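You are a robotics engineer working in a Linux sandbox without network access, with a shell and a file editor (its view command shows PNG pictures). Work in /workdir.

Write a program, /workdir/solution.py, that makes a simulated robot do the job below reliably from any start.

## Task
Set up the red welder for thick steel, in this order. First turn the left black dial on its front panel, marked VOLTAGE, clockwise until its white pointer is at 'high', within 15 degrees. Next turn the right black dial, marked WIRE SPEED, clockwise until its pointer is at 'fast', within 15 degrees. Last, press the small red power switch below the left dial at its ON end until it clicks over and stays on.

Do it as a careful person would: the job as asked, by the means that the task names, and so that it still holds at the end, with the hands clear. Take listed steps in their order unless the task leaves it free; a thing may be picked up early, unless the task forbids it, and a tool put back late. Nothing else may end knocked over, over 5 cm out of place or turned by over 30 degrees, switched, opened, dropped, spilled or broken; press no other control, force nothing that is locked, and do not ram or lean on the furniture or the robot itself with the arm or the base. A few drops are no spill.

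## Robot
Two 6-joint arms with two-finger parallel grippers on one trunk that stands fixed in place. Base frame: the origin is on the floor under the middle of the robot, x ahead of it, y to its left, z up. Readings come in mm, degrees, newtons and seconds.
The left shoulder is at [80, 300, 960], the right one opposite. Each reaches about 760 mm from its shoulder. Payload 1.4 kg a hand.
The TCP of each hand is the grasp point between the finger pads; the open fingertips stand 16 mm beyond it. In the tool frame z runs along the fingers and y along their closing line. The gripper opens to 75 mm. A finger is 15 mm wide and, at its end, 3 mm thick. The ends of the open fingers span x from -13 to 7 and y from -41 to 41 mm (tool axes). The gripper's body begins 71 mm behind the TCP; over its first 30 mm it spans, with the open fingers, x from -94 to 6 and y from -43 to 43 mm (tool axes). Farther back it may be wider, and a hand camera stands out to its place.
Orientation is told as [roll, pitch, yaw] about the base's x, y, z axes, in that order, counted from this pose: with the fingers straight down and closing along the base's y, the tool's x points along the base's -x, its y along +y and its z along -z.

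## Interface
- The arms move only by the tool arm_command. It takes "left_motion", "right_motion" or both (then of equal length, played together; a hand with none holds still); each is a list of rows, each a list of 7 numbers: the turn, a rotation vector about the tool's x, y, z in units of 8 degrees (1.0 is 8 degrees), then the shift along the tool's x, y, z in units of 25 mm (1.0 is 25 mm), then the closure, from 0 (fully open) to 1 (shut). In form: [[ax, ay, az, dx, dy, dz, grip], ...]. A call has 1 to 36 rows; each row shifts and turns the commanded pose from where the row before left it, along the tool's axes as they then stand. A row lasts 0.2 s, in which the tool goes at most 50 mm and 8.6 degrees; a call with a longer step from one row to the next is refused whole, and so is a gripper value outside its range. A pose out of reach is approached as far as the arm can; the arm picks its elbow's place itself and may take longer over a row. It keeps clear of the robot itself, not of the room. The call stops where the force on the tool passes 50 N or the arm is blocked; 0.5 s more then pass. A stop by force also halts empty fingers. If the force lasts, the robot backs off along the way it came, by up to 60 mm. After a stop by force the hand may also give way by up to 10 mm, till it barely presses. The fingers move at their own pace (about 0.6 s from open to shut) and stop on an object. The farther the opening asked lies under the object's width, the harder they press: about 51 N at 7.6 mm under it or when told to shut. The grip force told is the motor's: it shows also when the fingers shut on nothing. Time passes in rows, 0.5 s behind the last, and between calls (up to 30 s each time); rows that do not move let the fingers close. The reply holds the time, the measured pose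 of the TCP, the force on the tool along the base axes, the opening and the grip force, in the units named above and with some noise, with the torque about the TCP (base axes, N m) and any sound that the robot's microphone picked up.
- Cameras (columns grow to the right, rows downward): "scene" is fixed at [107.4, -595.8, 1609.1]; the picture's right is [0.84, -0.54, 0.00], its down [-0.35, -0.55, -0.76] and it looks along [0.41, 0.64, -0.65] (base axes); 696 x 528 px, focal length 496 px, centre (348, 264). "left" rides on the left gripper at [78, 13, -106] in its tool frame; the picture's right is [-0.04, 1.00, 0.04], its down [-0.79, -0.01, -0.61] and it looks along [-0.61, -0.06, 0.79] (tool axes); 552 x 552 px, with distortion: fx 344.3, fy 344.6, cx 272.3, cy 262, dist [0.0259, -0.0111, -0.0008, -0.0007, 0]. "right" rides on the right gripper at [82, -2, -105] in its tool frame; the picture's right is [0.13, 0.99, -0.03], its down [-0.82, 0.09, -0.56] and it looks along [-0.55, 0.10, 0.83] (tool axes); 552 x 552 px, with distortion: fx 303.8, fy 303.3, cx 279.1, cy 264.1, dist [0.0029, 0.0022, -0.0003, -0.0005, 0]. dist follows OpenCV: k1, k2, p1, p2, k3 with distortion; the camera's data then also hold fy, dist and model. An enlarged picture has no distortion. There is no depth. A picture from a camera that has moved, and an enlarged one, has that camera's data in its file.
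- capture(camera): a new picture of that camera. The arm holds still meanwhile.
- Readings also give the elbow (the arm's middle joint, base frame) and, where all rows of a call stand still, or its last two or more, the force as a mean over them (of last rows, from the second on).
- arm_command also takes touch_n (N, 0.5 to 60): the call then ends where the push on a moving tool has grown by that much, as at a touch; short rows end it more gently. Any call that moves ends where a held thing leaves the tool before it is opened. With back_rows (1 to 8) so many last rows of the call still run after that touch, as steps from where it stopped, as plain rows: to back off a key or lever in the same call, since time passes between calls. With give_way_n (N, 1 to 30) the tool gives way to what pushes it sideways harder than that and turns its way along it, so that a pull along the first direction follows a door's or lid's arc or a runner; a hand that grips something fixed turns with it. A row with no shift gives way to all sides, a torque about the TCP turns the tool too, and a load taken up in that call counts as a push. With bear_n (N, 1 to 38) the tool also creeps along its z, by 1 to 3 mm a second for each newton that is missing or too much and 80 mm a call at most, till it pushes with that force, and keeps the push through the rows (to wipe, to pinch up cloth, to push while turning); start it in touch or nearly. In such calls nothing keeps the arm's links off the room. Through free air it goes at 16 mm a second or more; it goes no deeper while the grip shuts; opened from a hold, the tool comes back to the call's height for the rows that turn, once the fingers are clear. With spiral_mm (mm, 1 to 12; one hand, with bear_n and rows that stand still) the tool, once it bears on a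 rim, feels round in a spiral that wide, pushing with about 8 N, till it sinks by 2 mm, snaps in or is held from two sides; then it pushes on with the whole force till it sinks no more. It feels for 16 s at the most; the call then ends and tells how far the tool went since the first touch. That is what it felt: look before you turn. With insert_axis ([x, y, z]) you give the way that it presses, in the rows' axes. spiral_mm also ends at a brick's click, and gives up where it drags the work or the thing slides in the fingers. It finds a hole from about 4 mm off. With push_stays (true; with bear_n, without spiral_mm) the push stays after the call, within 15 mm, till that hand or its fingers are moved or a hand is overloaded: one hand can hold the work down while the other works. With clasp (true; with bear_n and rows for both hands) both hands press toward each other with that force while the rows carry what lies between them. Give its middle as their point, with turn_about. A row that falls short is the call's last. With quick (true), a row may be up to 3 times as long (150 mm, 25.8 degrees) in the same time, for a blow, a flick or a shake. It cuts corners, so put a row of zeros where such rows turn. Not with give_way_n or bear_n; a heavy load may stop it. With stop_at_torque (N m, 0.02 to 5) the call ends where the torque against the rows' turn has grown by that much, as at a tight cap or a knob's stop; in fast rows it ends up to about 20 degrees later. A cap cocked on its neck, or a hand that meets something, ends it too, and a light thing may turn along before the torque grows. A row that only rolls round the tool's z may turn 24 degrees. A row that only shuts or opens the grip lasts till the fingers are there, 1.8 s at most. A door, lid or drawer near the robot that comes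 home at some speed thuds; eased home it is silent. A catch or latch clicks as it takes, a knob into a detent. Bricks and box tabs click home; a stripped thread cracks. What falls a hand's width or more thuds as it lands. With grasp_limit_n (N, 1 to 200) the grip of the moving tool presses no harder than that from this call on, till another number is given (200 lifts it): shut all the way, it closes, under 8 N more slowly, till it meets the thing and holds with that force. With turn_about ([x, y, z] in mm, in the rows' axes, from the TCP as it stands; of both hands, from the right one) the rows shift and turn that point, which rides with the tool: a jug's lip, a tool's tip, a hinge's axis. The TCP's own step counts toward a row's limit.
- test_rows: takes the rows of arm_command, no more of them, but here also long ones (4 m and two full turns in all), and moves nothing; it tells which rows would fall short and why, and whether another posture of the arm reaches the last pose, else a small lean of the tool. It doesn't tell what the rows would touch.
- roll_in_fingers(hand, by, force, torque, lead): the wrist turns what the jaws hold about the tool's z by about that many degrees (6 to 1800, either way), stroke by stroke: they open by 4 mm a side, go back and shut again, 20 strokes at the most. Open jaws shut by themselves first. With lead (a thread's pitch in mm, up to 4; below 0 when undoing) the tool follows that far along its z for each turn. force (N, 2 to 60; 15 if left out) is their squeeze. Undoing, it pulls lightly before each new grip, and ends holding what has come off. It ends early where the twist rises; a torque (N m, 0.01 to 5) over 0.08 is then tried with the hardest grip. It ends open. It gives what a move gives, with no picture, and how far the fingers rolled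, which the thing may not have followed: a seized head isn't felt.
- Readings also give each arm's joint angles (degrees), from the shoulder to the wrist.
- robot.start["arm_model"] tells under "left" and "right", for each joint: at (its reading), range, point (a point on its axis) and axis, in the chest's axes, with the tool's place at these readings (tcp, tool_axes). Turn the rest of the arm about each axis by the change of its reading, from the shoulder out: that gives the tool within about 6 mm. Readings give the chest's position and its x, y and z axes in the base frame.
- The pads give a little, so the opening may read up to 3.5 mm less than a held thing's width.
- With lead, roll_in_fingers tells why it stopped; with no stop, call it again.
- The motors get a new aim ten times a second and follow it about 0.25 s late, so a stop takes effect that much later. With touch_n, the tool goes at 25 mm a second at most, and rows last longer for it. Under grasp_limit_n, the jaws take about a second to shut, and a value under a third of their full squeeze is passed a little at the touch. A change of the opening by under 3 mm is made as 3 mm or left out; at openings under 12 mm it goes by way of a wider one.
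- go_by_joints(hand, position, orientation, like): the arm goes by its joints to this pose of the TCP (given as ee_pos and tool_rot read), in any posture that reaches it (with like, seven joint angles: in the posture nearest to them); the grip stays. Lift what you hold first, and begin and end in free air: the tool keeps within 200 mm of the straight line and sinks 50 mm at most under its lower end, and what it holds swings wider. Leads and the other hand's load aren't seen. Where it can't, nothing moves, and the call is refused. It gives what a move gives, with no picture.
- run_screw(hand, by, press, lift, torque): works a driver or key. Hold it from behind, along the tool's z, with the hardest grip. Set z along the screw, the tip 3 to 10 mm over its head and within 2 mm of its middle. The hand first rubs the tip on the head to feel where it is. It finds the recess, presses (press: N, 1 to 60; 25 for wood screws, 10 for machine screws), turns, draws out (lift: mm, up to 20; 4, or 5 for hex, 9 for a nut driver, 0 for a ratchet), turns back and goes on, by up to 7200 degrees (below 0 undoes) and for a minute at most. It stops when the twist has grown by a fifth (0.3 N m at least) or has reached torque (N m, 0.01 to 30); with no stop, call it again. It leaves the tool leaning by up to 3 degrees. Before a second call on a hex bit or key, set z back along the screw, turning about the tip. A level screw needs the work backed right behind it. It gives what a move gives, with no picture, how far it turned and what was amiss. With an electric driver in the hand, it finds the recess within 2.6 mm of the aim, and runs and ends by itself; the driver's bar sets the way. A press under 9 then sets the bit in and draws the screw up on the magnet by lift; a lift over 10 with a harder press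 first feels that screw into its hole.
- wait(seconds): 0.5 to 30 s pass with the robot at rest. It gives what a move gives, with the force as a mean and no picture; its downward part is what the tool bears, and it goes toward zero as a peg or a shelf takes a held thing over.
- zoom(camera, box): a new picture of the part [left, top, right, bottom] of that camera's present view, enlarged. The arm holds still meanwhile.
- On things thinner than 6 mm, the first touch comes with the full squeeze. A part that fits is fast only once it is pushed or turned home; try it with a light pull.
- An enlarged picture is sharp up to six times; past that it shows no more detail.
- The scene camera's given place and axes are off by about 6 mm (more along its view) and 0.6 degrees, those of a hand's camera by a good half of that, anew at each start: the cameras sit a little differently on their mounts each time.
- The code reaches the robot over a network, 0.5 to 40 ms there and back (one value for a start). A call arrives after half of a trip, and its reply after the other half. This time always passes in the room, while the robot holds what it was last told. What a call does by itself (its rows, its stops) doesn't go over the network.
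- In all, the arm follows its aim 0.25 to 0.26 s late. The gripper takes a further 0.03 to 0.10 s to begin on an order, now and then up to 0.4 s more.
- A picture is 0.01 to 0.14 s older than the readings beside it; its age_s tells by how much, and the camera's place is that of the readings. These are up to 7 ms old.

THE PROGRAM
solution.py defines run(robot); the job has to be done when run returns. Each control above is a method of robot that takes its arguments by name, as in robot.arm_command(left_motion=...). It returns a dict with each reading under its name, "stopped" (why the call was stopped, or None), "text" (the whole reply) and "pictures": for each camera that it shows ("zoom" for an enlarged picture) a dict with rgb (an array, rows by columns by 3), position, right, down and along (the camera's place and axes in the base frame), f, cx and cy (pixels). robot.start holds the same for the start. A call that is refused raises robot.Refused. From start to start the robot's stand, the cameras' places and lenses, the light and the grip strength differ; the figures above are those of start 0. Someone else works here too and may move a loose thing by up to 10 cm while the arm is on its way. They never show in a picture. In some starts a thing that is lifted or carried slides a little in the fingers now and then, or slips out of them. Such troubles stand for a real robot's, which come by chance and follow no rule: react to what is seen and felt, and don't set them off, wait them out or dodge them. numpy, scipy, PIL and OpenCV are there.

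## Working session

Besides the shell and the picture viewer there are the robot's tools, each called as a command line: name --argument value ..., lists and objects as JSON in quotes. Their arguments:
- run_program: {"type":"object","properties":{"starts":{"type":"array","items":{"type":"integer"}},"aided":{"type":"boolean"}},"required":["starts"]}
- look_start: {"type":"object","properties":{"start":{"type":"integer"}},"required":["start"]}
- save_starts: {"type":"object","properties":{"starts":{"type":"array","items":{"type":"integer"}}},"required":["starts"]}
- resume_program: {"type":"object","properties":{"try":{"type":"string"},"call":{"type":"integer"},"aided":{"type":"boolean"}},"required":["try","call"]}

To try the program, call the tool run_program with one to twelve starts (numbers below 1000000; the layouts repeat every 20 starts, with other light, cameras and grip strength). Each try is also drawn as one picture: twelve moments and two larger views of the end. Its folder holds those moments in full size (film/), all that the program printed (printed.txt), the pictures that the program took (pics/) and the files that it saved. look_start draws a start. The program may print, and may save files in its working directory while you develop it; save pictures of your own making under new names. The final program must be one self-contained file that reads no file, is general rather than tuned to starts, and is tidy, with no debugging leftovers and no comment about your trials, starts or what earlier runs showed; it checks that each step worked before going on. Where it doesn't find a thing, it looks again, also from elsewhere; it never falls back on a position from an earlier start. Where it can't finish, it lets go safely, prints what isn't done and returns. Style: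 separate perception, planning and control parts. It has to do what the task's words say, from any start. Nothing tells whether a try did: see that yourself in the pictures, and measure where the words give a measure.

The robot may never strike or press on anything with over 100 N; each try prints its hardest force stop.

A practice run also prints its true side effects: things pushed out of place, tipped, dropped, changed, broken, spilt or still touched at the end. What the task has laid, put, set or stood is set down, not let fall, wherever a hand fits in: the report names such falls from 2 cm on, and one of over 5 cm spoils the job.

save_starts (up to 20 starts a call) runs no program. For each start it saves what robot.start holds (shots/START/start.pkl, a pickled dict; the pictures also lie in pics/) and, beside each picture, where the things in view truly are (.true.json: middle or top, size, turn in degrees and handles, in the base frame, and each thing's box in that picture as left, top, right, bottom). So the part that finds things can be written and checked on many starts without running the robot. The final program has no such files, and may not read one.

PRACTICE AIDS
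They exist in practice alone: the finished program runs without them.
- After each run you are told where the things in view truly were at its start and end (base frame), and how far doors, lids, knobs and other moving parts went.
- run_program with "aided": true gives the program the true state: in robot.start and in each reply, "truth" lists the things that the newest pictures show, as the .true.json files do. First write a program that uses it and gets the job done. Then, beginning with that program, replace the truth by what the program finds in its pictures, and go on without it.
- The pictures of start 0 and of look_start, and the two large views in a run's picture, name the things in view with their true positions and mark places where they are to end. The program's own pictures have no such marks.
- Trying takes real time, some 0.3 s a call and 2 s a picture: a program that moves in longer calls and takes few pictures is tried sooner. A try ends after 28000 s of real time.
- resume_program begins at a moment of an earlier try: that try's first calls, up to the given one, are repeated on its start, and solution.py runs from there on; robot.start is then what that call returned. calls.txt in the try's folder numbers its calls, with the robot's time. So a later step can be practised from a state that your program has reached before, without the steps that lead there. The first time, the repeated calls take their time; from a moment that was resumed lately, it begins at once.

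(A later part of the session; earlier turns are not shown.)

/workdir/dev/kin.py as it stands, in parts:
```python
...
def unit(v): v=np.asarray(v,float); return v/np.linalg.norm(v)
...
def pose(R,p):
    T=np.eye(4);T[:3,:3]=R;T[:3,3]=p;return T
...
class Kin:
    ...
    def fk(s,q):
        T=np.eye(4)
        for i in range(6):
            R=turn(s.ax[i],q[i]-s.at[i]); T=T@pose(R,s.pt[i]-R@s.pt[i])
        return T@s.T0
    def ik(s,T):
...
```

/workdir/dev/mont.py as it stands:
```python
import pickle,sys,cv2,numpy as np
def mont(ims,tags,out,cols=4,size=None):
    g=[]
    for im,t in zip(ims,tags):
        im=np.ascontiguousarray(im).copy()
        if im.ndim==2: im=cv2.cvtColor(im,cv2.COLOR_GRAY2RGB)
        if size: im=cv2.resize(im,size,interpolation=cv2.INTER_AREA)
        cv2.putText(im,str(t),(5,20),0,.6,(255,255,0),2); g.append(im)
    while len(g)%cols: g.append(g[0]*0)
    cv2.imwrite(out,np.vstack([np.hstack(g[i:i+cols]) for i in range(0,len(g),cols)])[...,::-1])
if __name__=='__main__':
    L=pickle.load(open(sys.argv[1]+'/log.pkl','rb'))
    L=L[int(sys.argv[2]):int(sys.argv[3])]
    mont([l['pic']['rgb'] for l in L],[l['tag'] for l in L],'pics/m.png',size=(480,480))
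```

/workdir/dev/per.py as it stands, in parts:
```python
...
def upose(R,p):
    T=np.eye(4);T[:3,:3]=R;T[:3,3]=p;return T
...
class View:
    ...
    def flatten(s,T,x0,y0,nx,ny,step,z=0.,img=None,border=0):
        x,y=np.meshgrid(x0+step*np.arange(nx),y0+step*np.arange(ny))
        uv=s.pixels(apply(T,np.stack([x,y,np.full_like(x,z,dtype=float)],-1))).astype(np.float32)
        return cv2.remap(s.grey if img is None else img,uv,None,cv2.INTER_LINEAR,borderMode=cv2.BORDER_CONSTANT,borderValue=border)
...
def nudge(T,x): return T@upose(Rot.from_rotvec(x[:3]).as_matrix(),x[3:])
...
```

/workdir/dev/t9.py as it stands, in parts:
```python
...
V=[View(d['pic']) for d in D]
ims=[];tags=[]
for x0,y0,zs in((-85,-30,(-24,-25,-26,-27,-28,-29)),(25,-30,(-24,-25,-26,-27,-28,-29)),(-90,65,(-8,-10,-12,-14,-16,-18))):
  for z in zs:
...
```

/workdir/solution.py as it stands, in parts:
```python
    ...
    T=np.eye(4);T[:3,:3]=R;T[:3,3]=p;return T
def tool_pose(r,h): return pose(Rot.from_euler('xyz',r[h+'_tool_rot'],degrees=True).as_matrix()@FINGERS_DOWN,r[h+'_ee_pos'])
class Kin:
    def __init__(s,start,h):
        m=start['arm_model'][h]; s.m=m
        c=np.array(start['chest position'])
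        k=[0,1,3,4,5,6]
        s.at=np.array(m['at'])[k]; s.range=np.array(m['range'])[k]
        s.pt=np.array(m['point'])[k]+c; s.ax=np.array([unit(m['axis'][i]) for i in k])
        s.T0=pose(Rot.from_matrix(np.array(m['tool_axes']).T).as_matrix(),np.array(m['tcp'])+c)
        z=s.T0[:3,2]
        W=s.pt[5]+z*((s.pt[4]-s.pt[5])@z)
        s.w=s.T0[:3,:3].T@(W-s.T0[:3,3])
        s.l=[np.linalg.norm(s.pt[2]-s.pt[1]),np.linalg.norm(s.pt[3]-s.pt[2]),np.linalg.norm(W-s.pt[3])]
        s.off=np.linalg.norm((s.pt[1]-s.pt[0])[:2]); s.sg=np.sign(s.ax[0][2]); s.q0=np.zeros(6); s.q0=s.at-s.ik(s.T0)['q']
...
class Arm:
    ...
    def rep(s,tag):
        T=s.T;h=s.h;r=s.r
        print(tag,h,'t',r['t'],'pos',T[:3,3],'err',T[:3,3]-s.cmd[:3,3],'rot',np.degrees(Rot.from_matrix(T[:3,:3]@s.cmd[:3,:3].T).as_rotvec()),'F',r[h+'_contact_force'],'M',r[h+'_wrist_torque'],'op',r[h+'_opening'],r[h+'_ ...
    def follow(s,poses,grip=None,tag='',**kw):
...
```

View /workdir/pics/m.png

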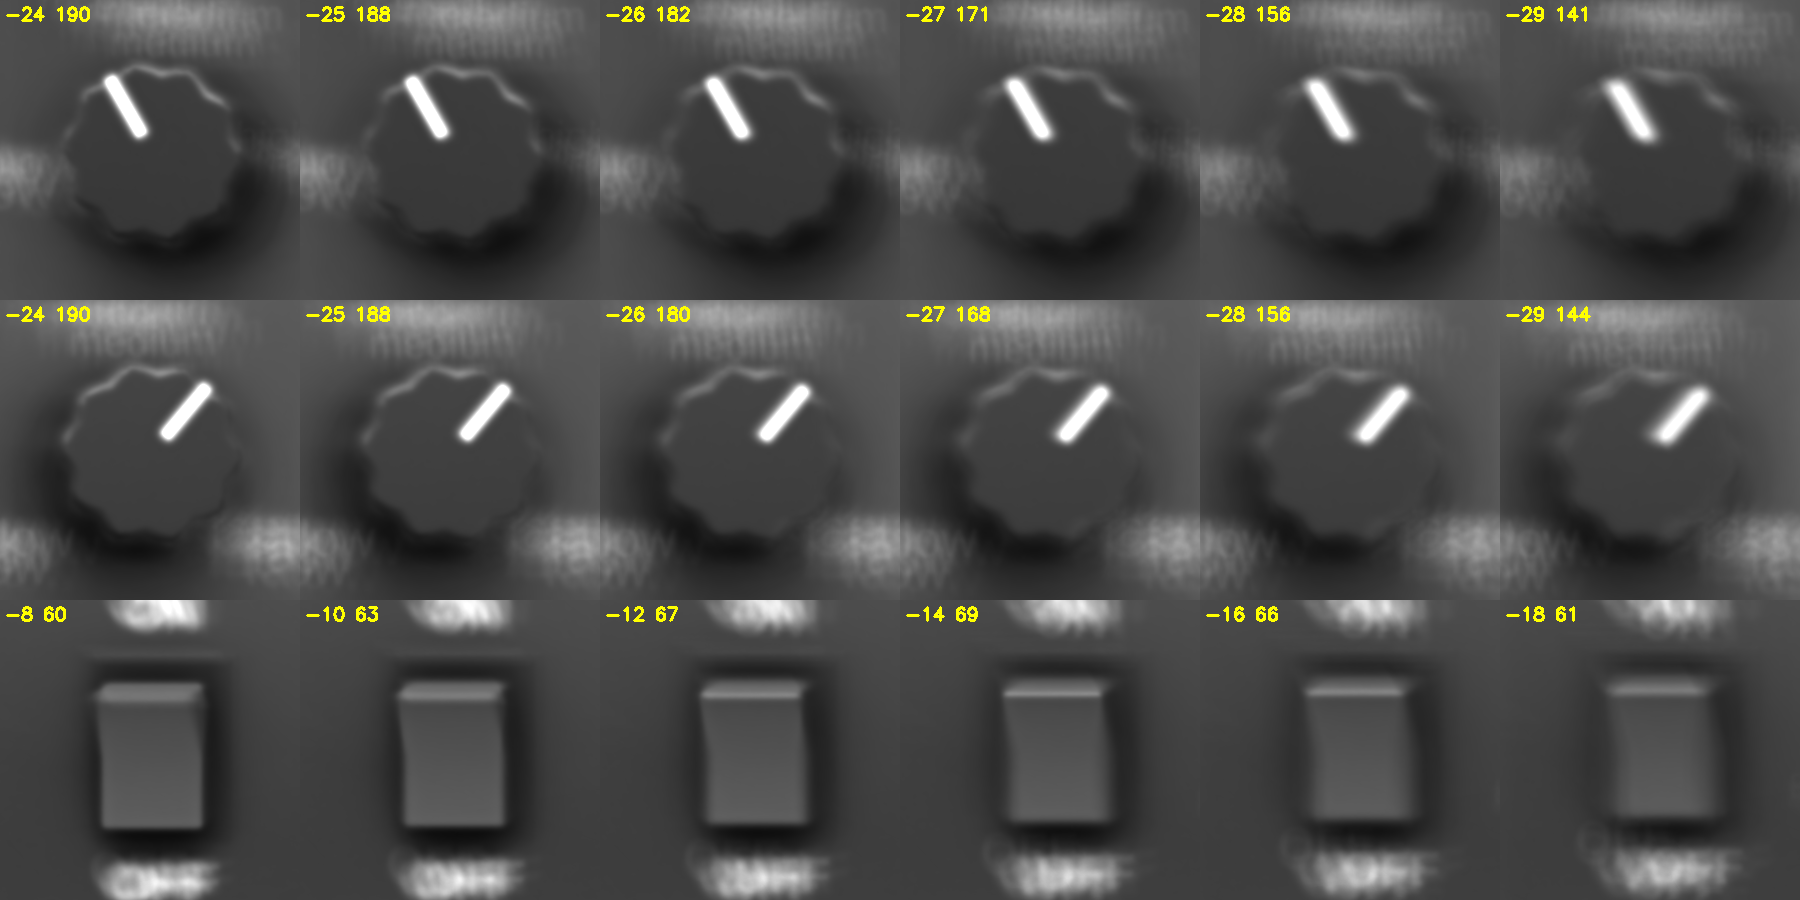

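```bash
cd /workdir && cat > dev/t10.py <<'EOF'
import pickle,sys,time,re,json
sys.path.insert(0,'dev')
from kin import *
from per import *
np.set_printoptions(precision=2,suppress=True,linewidth=200)
D=pickle.load(open('dev/cal.pkl','rb'))
for run in ['005_start3','005_start7','005_start19']:
  st=pickle.load(open(f'shots/{run.split("start")[1]}/start.pkl','rb'))
  tr={x['name']:x for x in json.load(open(f'shots/{run.split("start")[1]}/pics/000_scene.true.json'))['things']}
  v,w=np.array(tr['voltage dial']['pivot']),np.array(tr['wire speed dial']['pivot'])
  print(run,'true',(v+w)/2,np.linalg.norm(v-w)/110,v[2]/1130)
  for h in('left','right'):
    k=Kin(st,h);d=[x for x in D if x['run']==run and x['hand']==h and x['tag']!='z']
    IK=[k.ik(x['T']) for x in d];Q=np.array([i['q'] for i in IK]);mount=np.linalg.inv(d[0]['T'])@View(d[0]['pic']).pose
    def grav(i,T):
        e=unit([*(i['W']-i['S'])[:2],0]);n=np.array([-e[1],e[0],0]);c=i['W']+T[:3,2]*60
        pts=[((i['S']+i['E'])/2,1.3),((i['E']+i['P'])/2,1.),((i['P']+i['W'])/2,.5),(c,1.)]
        g=lambda p,a,L:sum(m*np.cross(x-p,[0,0,-9.81e-3])@a for x,m in L)
        return [0,g(i['S'],n,pts),g(i['E'],n,pts[1:]),g(i['P'],n,pts[2:]),g(i['W'],-k.sg*np.cross(n,unit(i['W']-i['P'])),pts[3:]),0]
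    G=np.array([grav(i,x['T']) for i,x in zip(IK,d)])
    Dn=np.array([np.sign(k.ik(x['cmd'])['q']-q) for x,q in zip(d,Q)])
    Mv=np.sign(np.diff(np.vstack([Q[:1]*0,Q]),axis=0))
    B0=View(d[1]['pic']).pose@d[1]['CT']
    for mode in('off','grav','gain','move','all'):
        def f(x):
            B=nudge(B0,x[:6]);s=x[6];r=[]
            for j,(q,g,o) in enumerate(zip(Q,G,d)):
                dq=x[7:13]+(g*x[19:25] if mode in('grav','all','gain','move') else 0)+((q-Q.mean(0))*x[25:31]/100 if mode in('gain','all') else 0)+(Mv[j]*x[31:37] if mode in('move','all') else 0)
                C=nudge(k.fk(q+dq)@mount,np.r_[np.radians(x[13:16]),x[16:19]])
                T=o['CT'].copy();T[:3,3]*=s
                E=np.linalg.inv(B)@C@T
                r.append(np.r_[np.degrees(Rot.from_matrix(E[:3,:3]).as_rotvec())/.2,E[:3,3]/1])
            return np.r_[np.ravel(r),x[7:13]/3,x[13:16]/.35,x[16:19]/3,x[19:]/1,np.degrees(B[2,[0,2]])/.1]
        x=np.zeros(37);x[6]=1
        r=least_squares(f,x);x=r.x;R=r.fun[:6*len(d)].reshape(-1,6)*([.2]*3+[1]*3)
        print(' ',h,mode,'rms',R.std(0),'s %.3f'%x[6],nudge(B0,x[:6])[:3,3],'dq',x[7:13],'mount',x[13:16],mount[:3,:3]@x[16:19])
        if mode=='all': print('        g',x[19:25],'gain',x[25:31],'mv',x[31:37])
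EOF
python3 dev/t10.py
```

```text
005_start3 true [ 725.  -21. 1043.] 0.9279854658308979 0.9230088495575222
  left off rms [0.1  0.18 0.14 1.1  0.71 0.93] s 0.927 [ 732.44  -10.13 1039.72] dq [-0.    0.45  0.03 -0.68  2.55  2.17] mount [ 0.46  0.03 -0.08] [-3.25  0.55  2.81]
  left grav rms [0.1  0.17 0.15 0.99 0.61 0.78] s 0.931 [ 731.26   -7.7  1042.33] dq [-0.   -0.56 -0.22 -0.59  2.71  2.19] mount [ 0.49  0.04 -0.07] [-2.9   0.55  2.15]
  left gain rms [0.1  0.15 0.14 0.97 0.58 0.73] s 0.935 [ 733.07   -7.62 1041.71] dq [ 0.   -0.59 -0.03 -0.5   2.75  2.2 ] mount [ 0.5   0.03 -0.08] [-2.54  0.65  2.83]
  left move rms [0.07 0.11 0.09 0.45 0.34 0.23] s 0.933 [ 731.13   -9.82 1042.92] dq [-0.   -0.31 -0.32 -0.79  2.52  2.02] mount [ 0.46  0.01 -0.1 ] [-3.1   0.65  0.69]
  left all rms [0.08 0.1  0.09 0.47 0.33 0.23] s 0.937 [ 732.28   -9.87 1042.56] dq [ 0.   -0.63  0.   -0.83  2.52  2.02] mount [ 0.47  0.   -0.1 ] [-2.64  0.65  0.96]
        g [ 0.    0.07  0.01  0.42 -0.27  0.  ] gain [ 0.36 -0.03  0.31  0.17 -0.03 -0.06] mv [-0.12 -0.06  0.   -0.01 -0.08 -0.08]
  right off rms [0.12 0.21 0.11 1.25 0.65 0.98] s 0.928 [ 714.83  -21.88 1040.27] dq [-0.    0.05  0.71  1.67  0.18 -1.12] mount [-0.27 -0.23 -0.1 ] [-3.09 -3.17  3.12]
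  right grav rms [0.12 0.19 0.12 1.18 0.55 0.81] s 0.931 [ 714.96  -22.73 1041.42] dq [-0.   -0.51  0.7   1.15  0.28 -1.11] mount [-0.25 -0.22 -0.08] [-3.   -3.34  3.58]
  right gain rms [0.12 0.17 0.13 1.16 0.53 0.79] s 0.934 [ 716.89  -22.38 1040.48] dq [ 0.   -0.53  0.85  0.86  0.26 -1.15] mount [-0.25 -0.21 -0.07] [-2.58 -3.47  4.19]
  right move rms [0.11 0.17 0.1  0.77 0.33 0.52] s 0.932 [ 715.9   -21.36 1042.37] dq [ 0.   -0.11 -0.05  1.43  0.16 -1.11] mount [-0.29 -0.21 -0.07] [-3.42 -3.38  2.76]
  right all rms [0.11 0.14 0.11 0.7  0.24 0.46] s 0.935 [ 716.32  -21.64 1041.63] dq [-0.   -0.72  0.61  0.86  0.01 -1.21] mount [-0.27 -0.21 -0.07] [-3.   -3.55  3.36]
        g [ 0.    0.05  0.04  0.74  0.39 -0.  ] gain [ 0.54  0.15  0.2   0.35 -0.41 -0.  ] mv [-0.09 -0.06  0.   -0.02  0.05 -0.09]
005_start7 true [ 701.   -28.5 1083. ] 0.9552378441220675 0.9584070796460177
  left off rms [0.14 0.24 0.18 1.32 0.87 1.37] s 0.950 [ 700.21  -22.58 1082.41] dq [ 0.    0.52 -0.28  0.72  0.46 -4.35] mount [-0.31  0.08  0.09] [-4.23  1.88  3.45]
  left grav rms [0.13 0.24 0.18 1.28 0.88 1.26] s 0.954 [ 699.74  -20.41 1084.43] dq [ 0.   -0.2  -0.83  0.8   0.62 -4.33] mount [-0.28  0.09  0.09] [-3.91  1.94  3.19]
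  left gain rms [0.12 0.18 0.15 1.16 0.75 1.08] s 0.960 [ 702.64  -19.59 1083.92] dq [ 0.   -0.75  0.37  0.93  0.57 -4.34] mount [-0.24  0.07  0.06] [-3.26  2.1   5.64]
  left move rms [0.08 0.18 0.09 0.64 0.35 0.47] s 0.958 [ 698.36  -22.04 1085.74] dq [-0.   -0.36 -0.54  0.82  0.45 -4.54] mount [-0.33  0.04  0.05] [-3.89  2.11  0.32]
  left all rms [0.08 0.12 0.08 0.58 0.35 0.38] s 0.965 [ 700.79  -21.86 1085.09] dq [ 0.   -1.11  0.5   0.67  0.33 -4.57] mount [-0.3   0.02  0.04] [-3.16  2.15  2.02]
        g [-0.    0.1  -0.07  0.32  0.4   0.  ] gain [ 0.68  0.04  0.47  0.01 -0.59 -0.18] mv [-0.16 -0.08  0.01  0.01 -0.05 -0.11]
  right off rms [0.23 0.2  0.23 0.83 1.08 0.57] s 0.960 [ 699.62  -15.32 1081.48] dq [-0.    0.54 -0.37 -0.31 -3.16 -2.26] mount [-0.23  0.05  0.1 ] [ 1.78 -2.59  3.33]
  right grav rms [0.19 0.19 0.24 0.78 0.83 0.41] s 0.963 [ 699.78  -15.87 1082.97] dq [ 0.   -0.07 -0.24 -1.53 -3.11 -2.28] mount [-0.19  0.08  0.13] [ 1.67 -2.66  4.  ]
  right gain rms [0.17 0.17 0.25 0.76 0.79 0.42] s 0.961 [ 697.39  -16.83 1082.61] dq [-0.   -0.44  0.19 -2.25 -3.19 -2.35] mount [-0.19  0.07  0.12] [ 1.38 -2.66  3.53]
  right move rms [0.19 0.18 0.17 0.7  0.83 0.34] s 0.962 [ 700.58  -16.25 1082.94] dq [ 0.    0.11 -0.57 -1.08 -3.04 -2.24] mount [-0.22  0.05  0.11] [ 1.24 -2.74  4.37]
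  right all rms [0.17 0.16 0.19 0.62 0.76 0.29] s 0.961 [ 698.21  -16.97 1082.57] dq [-0.   -0.43 -0.03 -1.91 -3.18 -2.34] mount [-0.21  0.04  0.1 ] [ 1.14 -2.69  3.76]
        g [-0.    0.04  0.05  1.22  0.56 -0.  ] gain [ 0.26  0.16  0.03  0.4  -0.32  0.11] mv [-0.07 -0.02  0.   -0.06 -0.06 -0.2 ]
005_start19 true [ 676.   -14.5 1062. ] 0.9365401422344527 0.9398230088495575
  left off rms [0.12 0.21 0.13 1.14 0.74 1.01] s 0.928 [ 671.6   -14.6  1060.55] dq [-0.    0.33  0.17  1.19 -0.76 -0.68] mount [-0.01 -0.17 -0.19] [-0.34  1.44  7.15]
  left grav rms [0.14 0.21 0.14 1.07 0.57 0.92] s 0.932 [ 671.4  -13.1 1062.4] dq [ 0.   -0.16 -0.49  1.25 -0.67 -0.68] mount [ 0.03 -0.15 -0.18] [-0.05  1.53  6.54]
  left gain rms [0.13 0.17 0.15 1.02 0.55 0.85] s 0.933 [ 670.61  -11.92 1062.3 ] dq [-0.   -0.68  0.1   1.01 -0.76 -0.72] mount [ 0.04 -0.14 -0.16] [0.06 1.46 7.03]
  left move rms [0.12 0.15 0.11 0.47 0.42 0.32] s 0.935 [ 669.99  -14.57 1063.54] dq [-0.   -0.18 -0.6   1.1  -0.83 -0.84] mount [-0.01 -0.21 -0.22] [-0.09  1.53  4.08]
  left all rms [0.11 0.13 0.12 0.45 0.37 0.33] s 0.936 [ 669.05  -13.98 1063.39] dq [-0.   -0.77 -0.04  0.7  -0.97 -0.91] mount [-0.01 -0.18 -0.19] [0.08 1.4  4.18]
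        g [-0.    0.06  0.11  0.5   0.44 -0.  ] gain [ 0.73 -0.03  0.04  0.27 -0.07 -0.09] mv [-0.14 -0.07 -0.01  0.01 -0.04 -0.07]
  right off rms [0.19 0.21 0.11 1.07 0.66 0.75] s 0.931 [ 674.95  -13.98 1057.63] dq [-0.    0.14  0.56  0.09 -0.05  1.89] mount [-0.31  0.07  0.13] [ 1.47 -1.89 -1.68]
  right grav rms [0.19 0.2  0.13 1.07 0.5  0.66] s 0.933 [ 675.53  -14.09 1058.58] dq [-0.   -0.07  0.3  -0.47 -0.02  1.87] mount [-0.28  0.09  0.14] [ 1.47 -1.92 -1.38]
  right gain rms [0.17 0.18 0.16 1.04 0.46 0.65] s 0.933 [ 673.82  -15.21 1057.82] dq [-0.   -0.62  1.08 -1.24 -0.1   1.78] mount [-0.27  0.07  0.13] [ 1.57 -1.94 -1.7 ]
  right move rms [0.18 0.2  0.13 0.8  0.42 0.5 ] s 0.934 [ 676.09  -12.88 1059.43] dq [-0.    0.27 -0.16 -0.49 -0.12  1.84] mount [-0.3   0.1   0.15] [ 1.22 -1.91 -2.18]
  right all rms [0.17 0.17 0.14 0.68 0.32 0.42] s 0.935 [ 673.78  -14.53 1058.71] dq [-0.   -0.74  0.81 -1.17 -0.28  1.73] mount [-0.29  0.07  0.14] [ 1.31 -1.99 -2.31]
        g [-0.    0.05  0.05  0.88  1.17  0.  ] gain [ 0.75  0.21  0.04  0.4  -0.29  0.01] mv [-0.08 -0.03  0.01  0.01  0.02 -0.06]
```

```bash
cd /workdir && python3 - <<'EOF'
s=open('dev/t10.py').read()
s=s.replace("for mode in('off','grav','gain','move','all'):","for mode in('move',):")
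s=s.replace("for run in [","ims=[];tags=[]\nfor run in [")
s+='''
    Mc=nudge(mount,np.r_[np.radians(x[13:16]),x[16:19]])
    dd=[o for o in D if o['run']==run and o['hand']==h and o['tag']!='z']
    for sgn in(-1,1):
        P=np.linalg.inv(Mc)@upose(np.array([[1,0,0],[0,0,1],[0,-1,0.]]),[0,sgn*37.5,0])
        A=np.nanmean([View(o['pic']).flatten(P,-30,-30,300,400,.2,border=np.nan) for o in dd],0)
        a=cv2.cvtColor(np.clip(np.nan_to_num(A)*2.5,0,255).astype(np.uint8),cv2.COLOR_GRAY2RGB)
        for zz in(0,16): cv2.drawMarker(a,(150,150-zz*5),(255,0,0),cv2.MARKER_CROSS,50,1)
        ims.append(a);tags.append(run[4:]+h)
from mont import mont
mont(ims,tags,'pics/m.png',6)
'''
open('dev/t11.py','w').write(s)
EOF
python3 dev/t11.py >/dev/null
```

```text
(no output)
```

View /workdir/pics/m.png

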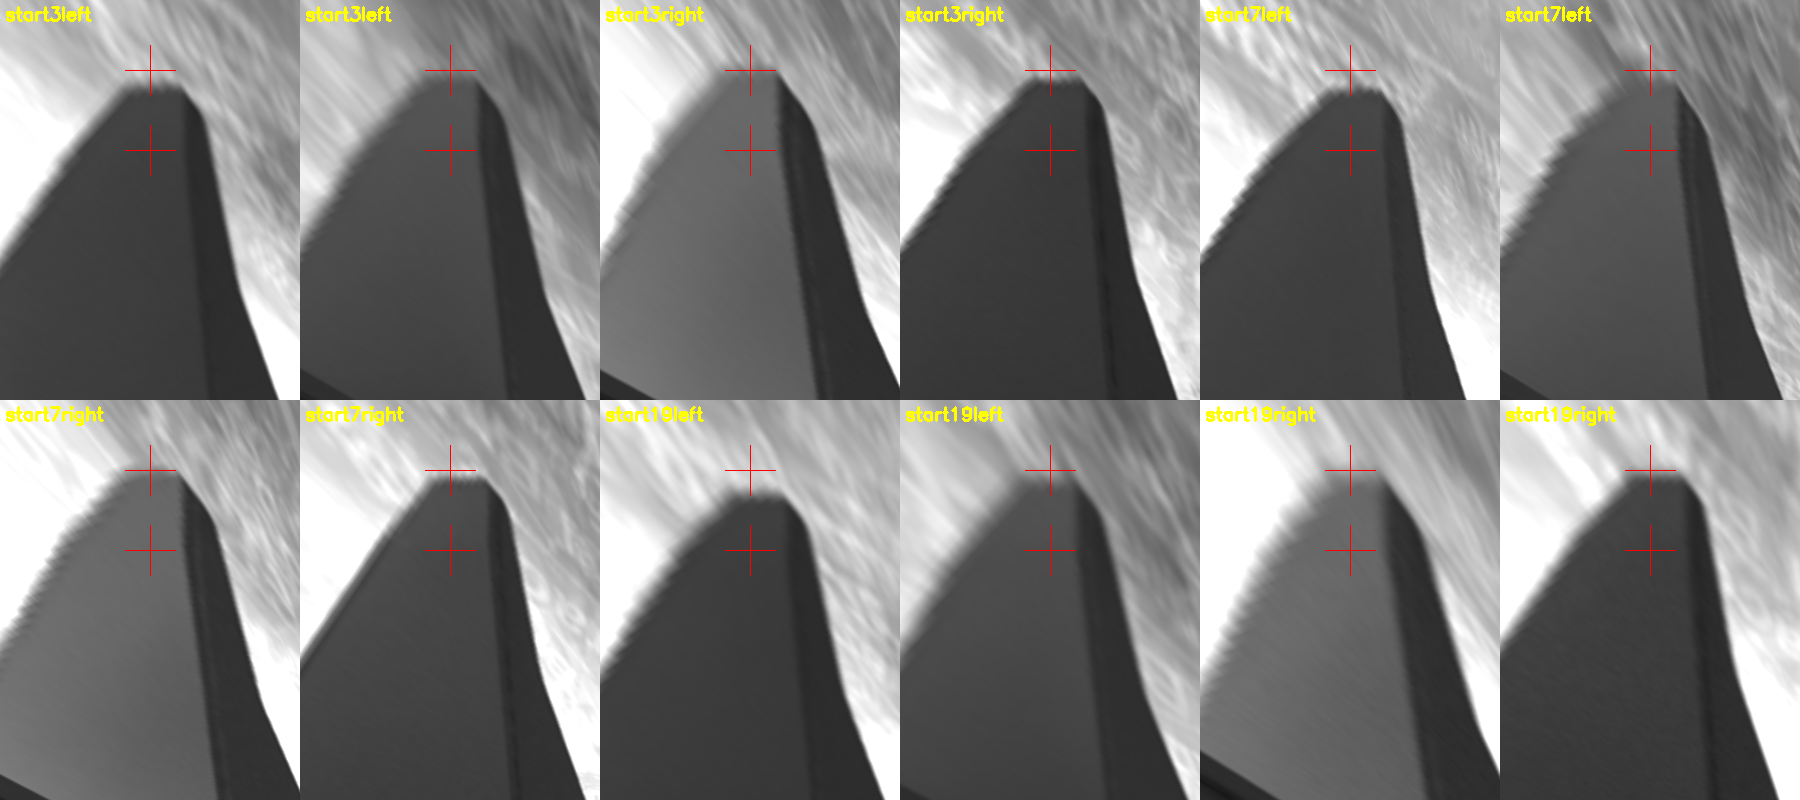

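```bash
cd /workdir && cat > dev/main.py <<'EOF'
"""Set up the welder: VOLTAGE to 'high', WIRE SPEED to 'fast', then the power switch ON.

The hand cameras find the front panel by its lettering. Every picture of it also calibrates
the arm that took it, so that the fingers go where the controls truly are.

Lengths are in mm, angles in degrees, poses are 4 x 4 matrices. The panel frame lies midway
between the dials, with x to the right, y down and z into the welder.
"""
from collections import namedtuple
from functools import lru_cache
from itertools import product

import cv2
import numpy as np
from scipy.optimize import least_squares
from scipy.spatial.transform import Rotation


class Trouble(Exception):
    """A step could not be done."""


# --------------------------------------------------------------------------------------------
# Geometry
# --------------------------------------------------------------------------------------------

X, Y, Z = np.eye(3)
inv = np.linalg.inv
norm = np.linalg.norm


def unit(v):
    return np.asarray(v, float) / norm(v)


def pose(axes, origin=(0, 0, 0)):
    m = np.eye(4)
    m[:3, :3], m[:3, 3] = axes, origin
    return m


def shift(offset):
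    return pose(np.eye(3), offset)


def turn(rotvec):
    return pose(cv2.Rodrigues(np.radians(np.asarray(rotvec, float)))[0])


def motion(six):
    """The pose given by a rotation vector and a shift."""
    return shift(six[3:]) @ turn(six[:3])


def difference(a, b):
    """The rotation vector and shift, in the axes of a, that lead from pose a to pose b."""
    d = inv(a) @ b
    return np.r_[Rotation.from_matrix(d[:3, :3]).as_rotvec(degrees=True), d[:3, 3]]


def apply(m, points):
    return np.asarray(points, float) @ m[:3, :3].T + m[:3, 3]


def wrap(angle):
    return (angle + 180) % 360 - 180


# --------------------------------------------------------------------------------------------
# The hand and the welder's front panel (at its nominal size; the true size is measured)
# --------------------------------------------------------------------------------------------

FINGERS_DOWN = pose(np.diag([-1, 1, -1]))
FINGERTIP = np.array([0, 0, 16])                       # in the tool frame
TIP_CORNERS = np.array([[5.5, 0, 16], [-5, 0, 16]])
PAD = np.array([-3, 0, 8])                             # middle of the pads near their ends
PALM, PALM_RADIUS = np.array([-44, 0, -85]), 50
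CAMERA_RADIUS = 20

FACING_ROBOT = pose([[0, 0, 1], [-1, 0, 0], [0, -1, 0]])    # panel axes in the base frame
FACING_PANEL = turn(90 * Z)                                 # tool axes in the panel frame

Word = namedtuple("Word", "text x y width height")
WORDS = [Word(*w) for w in (
    ("Braco", -63.5, -76.0, 54.4, 14.8), ("mizza", -7.7, -76.5, 52.4, 16.0),
    ("MIG", 49.3, -75.3, 26.4, 16.4), ("140", 80.2, -75.3, 24.8, 17.6),
    ("medium", -54.8, -32.4, 31.2, 8.0), ("medium", 55.2, -32.4, 31.2, 7.6),
    ("low", -91.1, 0.0, 16.0, 9.2), ("high", -18.8, 0.1, 16.0, 9.6),
    ("slow", 23.6, 16.0, 21.6, 9.2), ("fast", 86.4, 16.0, 19.6, 9.2),
    ("VOLTAGE", -55.4, 42.2, 62.4, 10.4), ("WIRE", 35.8, 42.4, 27.6, 8.0),
    ("SPEED", 70.5, 42.3, 35.6, 8.0), ("ON", -60.0, 67.1, 14.0, 7.6),
    ("OFF", -59.5, 123.6, 20.8, 6.8), ("POWER", -9.8, 112.2, 28.8, 5.6),
    ("230 V", 45.9, 89.9, 24.4, 7.2), ("wire", 29.7, 100.3, 16.8, 8.0),
    ("0.8 mm", 79.4, 100.4, 30.4, 7.6), ("EARTH", -59.7, 157.3, 32.0, 7.2),
    ("TORCH", 50.1, 151.2, 32.8, 7.2),
)]
PRINT_CORNER, PRINT_SIZE = np.array([-106, -94]), np.array([212, 300])
RULE = ((-98, -61), (98, -59))                         # the line under the maker's name
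CASE_HALF_WIDTH = 115

Dial = namedtuple("Dial", "name centre mark")
DIALS = [Dial("VOLTAGE", (-54.8, 0), "high"), Dial("WIRE SPEED", (55.2, 0), "fast")]
DIAL_RADIUS, DIAL_HEIGHT = 17, 24

ROCKER_PIVOT = np.array([-59.8, 95.3, -2.5])
ROCKER_ON_END = np.array([-59.8, 85.5, -13])           # while the switch is off


# --------------------------------------------------------------------------------------------
# Perception
# --------------------------------------------------------------------------------------------

Match = namedtuple("Match", "word pixel coarseness")
Sighting = namedtuple("Sighting", "view panel matches")     # panel: its pose in the camera


class View:
    """A picture together with its camera."""

    def __init__(self, picture):
        self.rgb = np.asarray(picture["rgb"], np.float32)
        self.grey = self.rgb @ np.float32([0.15, 0.7, 0.15])
        self.size = np.array(self.grey.shape[::-1])
        self.focal = np.array([picture["f"], picture.get("fy", picture["f"])])
        self.centre = np.array([picture["cx"], picture["cy"]]) - 0.5
        self.dist = picture.get("dist", np.zeros(5))
        axes = np.column_stack([picture[k] for k in ("right", "down", "along")])
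        self.pose = pose(Rotation.from_matrix(axes).as_matrix(), picture["position"])

    def project(self, frame, points):
        """Pixels of points that are given in a frame with this pose in the camera."""
        p = apply(frame, points)
        x, y = (np.clip(p[..., i] / np.maximum(p[..., 2], 1e-3), -2, 2) for i in (0, 1))
        k1, k2, p1, p2, k3 = self.dist
        r2 = np.minimum(x * x + y * y, 2.5)
        gain = 1 + r2 * (k1 + r2 * (k2 + r2 * k3))
        u = x * gain + 2 * p1 * x * y + p2 * (r2 + 2 * x * x)
        v = y * gain + 2 * p2 * x * y + p1 * (r2 + 2 * y * y)
        return np.stack([u, v], -1) * self.focal + self.centre

    def shows(self, frame, points):
        pixels = self.project(frame, points)
        return bool(np.all((pixels >= 1) & (pixels <= self.size - 2)))

    def sample(self, image, frame, grid):
        pixels = self.project(frame, grid).astype(np.float32)
        return cv2.remap(image, pixels, None, cv2.INTER_LINEAR)

    def flatten(self, image, frame, shape, step):
        """The frame's xy plane round its origin, seen squarely at step mm per pixel."""
        x, y = np.meshgrid(*(step * (np.arange(n) - (n - 1) / 2) for n in shape[::-1]))
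        return self.sample(image, frame, np.stack([x, y, 0 * x], -1))


def blur(image, sigma):
    return cv2.GaussianBlur(image, (0, 0), sigma)


def ink(grey, stroke):
    """How much each pixel looks like part of a light line thinner than stroke pixels."""
    light = np.log(blur(grey, 0.6) + 20)
    ridges = cv2.morphologyEx(light, cv2.MORPH_TOPHAT, np.ones((stroke, stroke), np.uint8))
    return np.clip(ridges - 0.08, 0, 0.6)


@lru_cache(maxsize=None)
def lettering(word, step):
    """The word drawn at its size, with step mm per pixel."""
    sheet = np.zeros((200, 700), np.uint8)
    cv2.putText(sheet, word.text, (10, 120), cv2.FONT_HERSHEY_SIMPLEX, 3, 255, 9, cv2.LINE_AA)
    x, y, w, h = cv2.boundingRect((sheet > 100).astype(np.uint8))
    size = round(word.width / step), round(word.height / step)
    return cv2.resize(sheet[y:y + h, x:x + w] / np.float32(255), size,
                      interpolation=cv2.INTER_AREA)


@lru_cache(maxsize=None)
def sketch(step):
    """All the panel's printing, blurred, with step mm per pixel."""
    fine = 0.5
    sheet = np.zeros((PRINT_SIZE[::-1] / fine).astype(int), np.float32)
    for word in WORDS:
        drawn = lettering(word, fine)
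        corner = np.array([word.x - word.width / 2, word.y - word.height / 2])
        x, y = np.rint((corner - PRINT_CORNER) / fine).astype(int)
        sheet[y:y + drawn.shape[0], x:x + drawn.shape[1]] = drawn
    (x0, y0), (x1, y1) = ((RULE - PRINT_CORNER) / fine).astype(int)
    sheet[y0:y1, x0:x1] = 1
    return blur(cv2.resize(sheet, None, fx=fine / step, fy=fine / step,
                           interpolation=cv2.INTER_AREA), 1)


def best_fit(image, template):
    """The best correlation of the template, and its offset from the image's middle."""
    scores = cv2.matchTemplate(image, template, cv2.TM_CCOEFF_NORMED)
    _, score, _, (x, y) = cv2.minMaxLoc(scores)
    rows, columns = scores.shape
    if not (0 < x < columns - 1 and 0 < y < rows - 1):
        return 0.0, np.zeros(3)
    dx, dy = ((a - c) / (2 * (a - 2 * b + c) - 1e-9)
              for a, b, c in (scores[y, x - 1:x + 2], scores[y - 1:y + 2, x]))
    return score, np.array([x + dx - (columns - 1) / 2, y + dy - (rows - 1) / 2, 0])


def match_word(view, panel, word, reach):
    """Where the word shows, within reach mm of the place that the panel's pose gives it."""
    step = 0.4
    frame = panel @ shift([word.x, word.y, 0])
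    corners = [[i * word.width / 2, j * word.height / 2, 0] for i in (-1, 1) for j in (-1, 1)]
    if not view.shows(frame, corners):
        return None
    top_left, bottom_left, top_right, _ = view.project(frame, corners)
    mm_per_pixel = np.array([word.width / norm(top_right - top_left),
                             word.height / norm(bottom_left - top_left)])
    if mm_per_pixel.max() > 4:
        return None
    sigma = 0.6 * np.hypot(mm_per_pixel, 1) / step
    template = cv2.GaussianBlur(np.pad(lettering(word, step), 6), (0, 0), sigma[0],
                                sigmaY=sigma[1])
    patch = view.flatten(view.grey, frame, np.add(template.shape, 2 * int(reach / step)), step)
    score, offset = best_fit(blur(patch, 0.6 / step), template)
    if score < 0.6:
        return None
    return Match(word, view.project(frame, offset * step), mm_per_pixel.mean())


def fit_panel(view, panel, matches, tolerance):
    """The panel's pose that explains the matches best, and the misfit of each."""
    points = [[m.word.x, m.word.y, 0] for m in matches]
    pixels = np.array([m.pixel for m in matches])
    weights = np.array([[4 * m.coarseness / np.hypot(1, m.coarseness)] for m in matches])

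    def misfit(change):
        return (view.project(panel @ motion(change), points) - pixels) * weights

    change = least_squares(lambda c: np.r_[misfit(c).ravel(), c[:3] / 6], np.zeros(6),
                           loss="cauchy", f_scale=tolerance).x
    return panel @ motion(change), norm(misfit(change), axis=1)


def lock_on(view, panel):
    """Refine a rough pose of the panel word by word; None unless enough words agree."""
    for reach, tolerance in ((12, 8), (5, 3), (2.5, 1)):
        matches = [m for m in (match_word(view, panel, w, reach) for w in WORDS) if m]
        if len(matches) < 4:
            return None
        panel, misfits = fit_panel(view, panel, matches, tolerance)
    matches = [m for m, misfit in zip(matches, misfits) if misfit < 2]
    return Sighting(view, panel, matches) if len(matches) >= 7 else None


def search_panel(view):
    """Find the upright panel anywhere in the picture."""
    step = 4
    marks = ink(view.grey, int(view.focal[0] / 45) | 1)
    ray = np.r_[(view.size * [0.5, 0.35] - view.centre) / view.focal, 1]
    print_middle = np.r_[PRINT_CORNER + PRINT_SIZE / 2, 0]
    guesses = []
    for distance in np.geomspace(170, 850, 29):
        soft = blur(marks, step * view.focal[0] / distance)
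        n = int(min(distance * view.size[0] / view.focal[0], 900) / step) + 50
        grain = np.float32(0.02 * (np.indices((n, n)).sum(0) % 2))    # blank areas score low
        place = inv(view.pose) @ shift(apply(view.pose, ray * distance))
        for yaw, roll in product((-20, -10, 0, 10, 20), (-5, 0, 5)):
            plane = place @ turn(yaw * Z) @ turn(roll * X) @ FACING_ROBOT
            flat = view.flatten(soft, plane, (n, n), step) + grain
            score, offset = best_fit(flat, sketch(step))
            guesses.append((score, plane @ shift(offset * step - print_middle)))
    for _, guess in sorted(guesses, key=lambda g: -g[0])[:10]:
        sighting = lock_on(view, guess)
        if sighting and len(sighting.matches) >= 10:
            return sighting
    return None


def mark_angle(dial):
    """The direction of the dial's wanted setting, clockwise from straight up."""
    word = next(w for w in WORDS if w.text == dial.mark)
    return np.degrees(np.arctan2(word.x - dial.centre[0], dial.centre[1] - word.y))


def pointer_angle(sighting, dial):
    """The direction of the white line on the dial's face, or None if it isn't clear."""
    view = sighting.view
    face = sighting.panel @ shift([*dial.centre, -DIAL_HEIGHT])
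    angles = np.radians(np.arange(360))[:, None]
    outward = np.stack([np.sin(angles), -np.cos(angles), 0 * angles], -1)
    spokes = outward * DIAL_RADIUS * np.linspace(0.35, 0.85, 12)[:, None]
    beside = 3.5 * np.cross(Z, outward)
    on, left, right = (np.log(view.sample(view.grey, face, spokes + d) + 20)
                       for d in (0, -beside, beside))
    contrast = np.percentile(on - np.maximum(left, right), 25, axis=1)
    best = int(contrast.argmax())
    if contrast[best] < 0.25 or not view.shows(face, spokes[best] * 1.2):
        return None
    near = np.arange(best - 20, best + 21)
    light = np.exp(on[near % 360, 5:]).mean(1)
    return wrap(np.average(near, weights=np.maximum(light - (light.min() + light.max()) / 2, 0)))


class Calibration:
    """One arm's joint offsets and camera mount, and the panel's pose and size, from pictures."""

    OFFSET_SPREAD = np.array([0.7, 0.7, 0.7, 2.5, 2.5, 2.5])
    MOUNT_SPREAD = np.array([0.3, 0.3, 0.3, 3, 3, 4])

    def __init__(self, kinematics, mount):
        self.kinematics = kinematics
        self.given_mount = self.mount = mount
        self.offsets = np.zeros(6)
        self.panel = None
        self.scale = 1.0
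        self.records = []

    def true_pose(self, read, joints, offsets=None):
        """Where the tool truly is at these readings."""
        forward = self.kinematics.forward
        offsets = self.offsets if offsets is None else offsets
        return forward(joints + offsets) @ inv(forward(joints)) @ read

    def expected_panel(self, read, joints):
        """The panel's pose in the camera at these readings, at the panel's nominal size."""
        panel = inv(self.true_pose(read, joints) @ self.mount) @ self.panel
        return pose(panel[:3, :3], panel[:3, 3] / self.scale)

    def seen_tool(self, sighting):
        """The tool's pose in the panel frame, as this one picture tells it."""
        panel = sighting.panel
        return inv(self.mount @ pose(panel[:3, :3], panel[:3, 3] * self.scale))

    def add(self, read, joints, sighting):
        self.records.append((read, joints, sighting.panel))
        rough = self.true_pose(read, joints) @ inv(self.seen_tool(sighting))

        def unpack(x):
            return x[:6], self.given_mount @ motion(x[6:12]), rough @ motion(x[12:18]), x[18]

        def misfit(x):
            offsets, mount, panel, scale = unpack(x)
            lean = np.degrees(panel[2, [0, 2]])
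            terms = [offsets / self.OFFSET_SPREAD, x[6:12] / self.MOUNT_SPREAD, lean / 0.2,
                     [(scale - 1) / 0.08]]
            for tool, angles, seen in self.records:
                camera = self.true_pose(tool, angles, offsets) @ mount
                error = difference(panel, camera @ pose(seen[:3, :3], seen[:3, 3] * scale))
                doubt = max(1, norm(seen[:3, 3]) / 280) ** 2
                terms.append(error / np.repeat([0.2, 1], 3) / doubt)
            return np.concatenate(terms)

        first = np.r_[self.offsets, difference(self.given_mount, self.mount), np.zeros(6),
                      self.scale]
        best = least_squares(misfit, first, loss="soft_l1", f_scale=2.5, x_scale="jac").x
        self.offsets, self.mount, self.panel, self.scale = unpack(best)


# --------------------------------------------------------------------------------------------
# Planning
# --------------------------------------------------------------------------------------------

Stroke = namedtuple("Stroke", "cost face grip start sweep")
Press = namedtuple("Press", "cost touch")


class Kinematics:
    """The arm as its readings tell it: base yaw, three pitch joints, wrist yaw and roll."""

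    JOINTS = [0, 1, 3, 4, 5, 6]

    def __init__(self, start, hand):
        model = start["arm_model"][hand]
        chest = np.array(start["chest position"])
        self.at, self.limits, points, axes = (
            np.array(model[key])[self.JOINTS] for key in ("at", "range", "point", "axis"))
        self.points, self.axes = points + chest, [unit(a) for a in axes]
        tool_axes = Rotation.from_matrix(np.transpose(model["tool_axes"])).as_matrix()
        self.tool = pose(tool_axes, model["tcp"] + chest)
        along = tool_axes[:, 2]
        wrist = self.points[5] + along * ((self.points[4] - self.points[5]) @ along)
        self.wrist = apply(inv(self.tool), wrist)
        self.links = norm(np.diff([*self.points[1:4], wrist], axis=0), axis=1)
        self.shoulder_radius = norm((self.points[1] - self.points[0])[:2])
        self.sense = np.sign(self.axes[0][2])
        self.zero = self.at - self._angles(self.tool)

    def forward(self, joints):
        m = np.eye(4)
        for axis, point, change in zip(self.axes, self.points, joints - self.at):
            m = m @ shift(point) @ turn(axis * change) @ shift(-point)
        return m @ self.tool

    def inverse(self, tool):
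        """Elbow-up joint angles; the elbow comes out straight if the pose is too far."""
        return self._angles(tool) + self.zero

    def elbow_bend(self, joints):
        return joints[2] - self.zero[2]

    def margin(self, joints):
        """How far the nearest joint is from its end."""
        return min((joints - self.limits[:, 0]).min(), (self.limits[:, 1] - joints).min())

    def _angles(self, tool):
        upper, fore, short = self.links
        wrist = apply(tool, self.wrist) - [*self.points[0][:2], self.points[1][2]]
        out = unit(wrist * [1, 1, 0])
        side = np.array([-out[1], out[0], 0])
        along = tool[:3, 2]
        link = unit(along - side * (along @ side))
        chord = wrist - short * link - self.shoulder_radius * out
        bend = np.arccos(np.clip((chord @ chord - upper**2 - fore**2) / (2 * upper * fore), -1, 1))
        lift = (np.arctan2(chord @ out, chord[2])
                - np.arctan2(fore * np.sin(bend), upper + fore * np.cos(bend)))
        pitch = np.arctan2(link @ out, link[2]) % (2 * np.pi) - lift - bend
        under = link[2] * out - (link @ out) * Z
        roll = np.arctan2(-under @ tool[:3, 1], under @ tool[:3, 0])
        return np.degrees([self.sense * np.arctan2(out[1], out[0]), lift, bend, pitch,
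                           -self.sense * np.arcsin(along @ side), self.sense * roll])


def straight_path(a, b, mm=30, degrees=6):
    change = difference(a, b)
    n = int(max(norm(change[:3]) / degrees, norm(change[3:]) / mm)) + 1
    return [a @ motion(change * (i + 1) / n) for i in range(n)]


def joint_path(kinematics, a, b):
    """Poses from a to b along a straight line in joint space, which stays within reach."""
    first, last = kinematics.inverse(a), kinematics.inverse(b)
    n = len(straight_path(a, b, 25, 5))
    path = [a]
    for joints in np.linspace(first, last, n + 1)[1:]:
        path += straight_path(path[-1], kinematics.forward(joints), 40, 8)
    return path[1:]


def raised_pose(position, yaw=0, dip=35):
    """The fingers point ahead, dip degrees below level; the camera then looks about level."""
    return shift(position) @ turn(yaw * Z) @ turn((dip - 90) * Y) @ FINGERS_DOWN


def lookout_poses(side):
    """Places, well above the bench, from which to look round for the welder."""
    return [raised_pose([x, side * y, z], -side * yaw, dip) for x, y, z, yaw, dip in (
        (360, 190, 1230, 28, 35), (400, 120, 1230, 8, 40), (380, 120, 1230, 45, 40),
        (360, 260, 1230, -15, 35), (360, 190, 1300, 28, 15))]


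def backed_off(target, distance):
    """A pose in the panel frame, moved straight away from the panel."""
    return shift(-distance * Z) @ target


class Planner:
    """Chooses tool poses in the panel frame that one arm can take."""

    def __init__(self, kinematics, calibration):
        self.kinematics = kinematics
        self.calibration = calibration

    def joints(self, target):
        """The joint readings at which the tool is truly at the target."""
        return self.kinematics.inverse(self.calibration.panel @ target) - self.calibration.offsets

    def strain(self, target):
        """Zero for an easy pose; it grows toward the ends of reach and beside the welder."""
        joints = self.joints(target)
        bend = self.kinematics.elbow_bend(joints) + min(0, self.calibration.offsets[2])
        margin = self.kinematics.margin(joints)
        camera, palm = (target @ self.calibration.mount)[:3, 3], apply(target, PALM)
        if bend < 11 or margin < 10 or camera[2] > -CAMERA_RADIUS - DIAL_HEIGHT - 10:
            return np.inf
        width = max(abs(camera[0]) + CAMERA_RADIUS, abs(palm[0]) + PALM_RADIUS)
        overhang = max(0, width - CASE_HALF_WIDTH * self.calibration.scale - 20)
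        return (max(0, 45 - bend) / 17) ** 2 + max(0, 20 - margin) / 10 + overhang / 20

    def viewpoint(self, x, y, distance, yaw, dip, roll):
        """A pose for looking at the panel, drawn back as far as reach demands, or None."""
        aim = turn(yaw * Y) @ turn(-dip * X) @ FACING_PANEL @ turn(roll * Z)
        for extra in range(0, 141, 20):
            target = shift([x, y, -distance - extra]) @ aim
            joints = self.joints(target)
            if self.kinematics.elbow_bend(joints) > 30 and self.kinematics.margin(joints) > 10:
                return target
        return None

    def stroke(self, dial, angle):
        """The best grip and clockwise sweep toward turning the dial by the angle, or None."""
        scale = self.calibration.scale
        face = shift(scale * np.array([*dial.centre, -DIAL_HEIGHT])) @ FACING_PANEL
        rolls = np.arange(-110, 111, 5)
        options = []
        for depth, lean in product((0.62 * DIAL_HEIGHT * scale, 12, 9), range(-40, 16, 5)):
            grip = turn(lean * Y) @ shift(-PAD)
            grip = shift((depth - apply(grip, TIP_CORNERS)[:, 2].max()) * Z) @ grip
            strains = [self.strain(face @ turn(roll * Z) @ grip) for roll in rolls]
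            weakness = ((lean + 5) / 18) ** 2 + max(0, 13.5 - depth) ** 2 / 4
            for strokes in (1, 2, 3, 4, 6):
                sweep = angle / strokes
                n = int(np.ceil(abs(sweep) / 5)) + 1
                for i in range(len(rolls) - n + 1):
                    middle = rolls[i:i + n].mean()
                    cost = strokes + weakness + max(strains[i:i + n]) + abs(middle) / 80
                    if np.isfinite(cost):
                        options.append(Stroke(cost, face, grip, middle - sweep / 2, sweep))
        return min(options, key=lambda s: s.cost, default=None)

    def press(self):
        """The best pose with the shut fingertips on the rocker's ON end, or None."""
        spot = shift(self.calibration.scale * ROCKER_ON_END)
        options = []
        for yaw, dip, roll in product(range(-30, 31, 10), range(-15, 21, 5), range(-90, 91, 15)):
            touch = (spot @ turn(yaw * Y) @ turn(-dip * X) @ FACING_PANEL @ turn(roll * Z)
                     @ shift(-FINGERTIP))
            cost = (max(self.strain(backed_off(touch, d)) for d in (-15, 40))
                    + (yaw / 15) ** 2 + ((dip - 12) / 15) ** 2 + abs(roll) / 80)
            if np.isfinite(cost):
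                options.append(Press(cost, touch))
        return min(options, key=lambda p: p.cost, default=None)


# --------------------------------------------------------------------------------------------
# Control
# --------------------------------------------------------------------------------------------

OPEN, SHUT = 0.0, 1.0
RAISED_HEIGHT = 1230
STANDOFF = 45
GOOD_ENOUGH, ALLOWED = 6, 15


class Arm:
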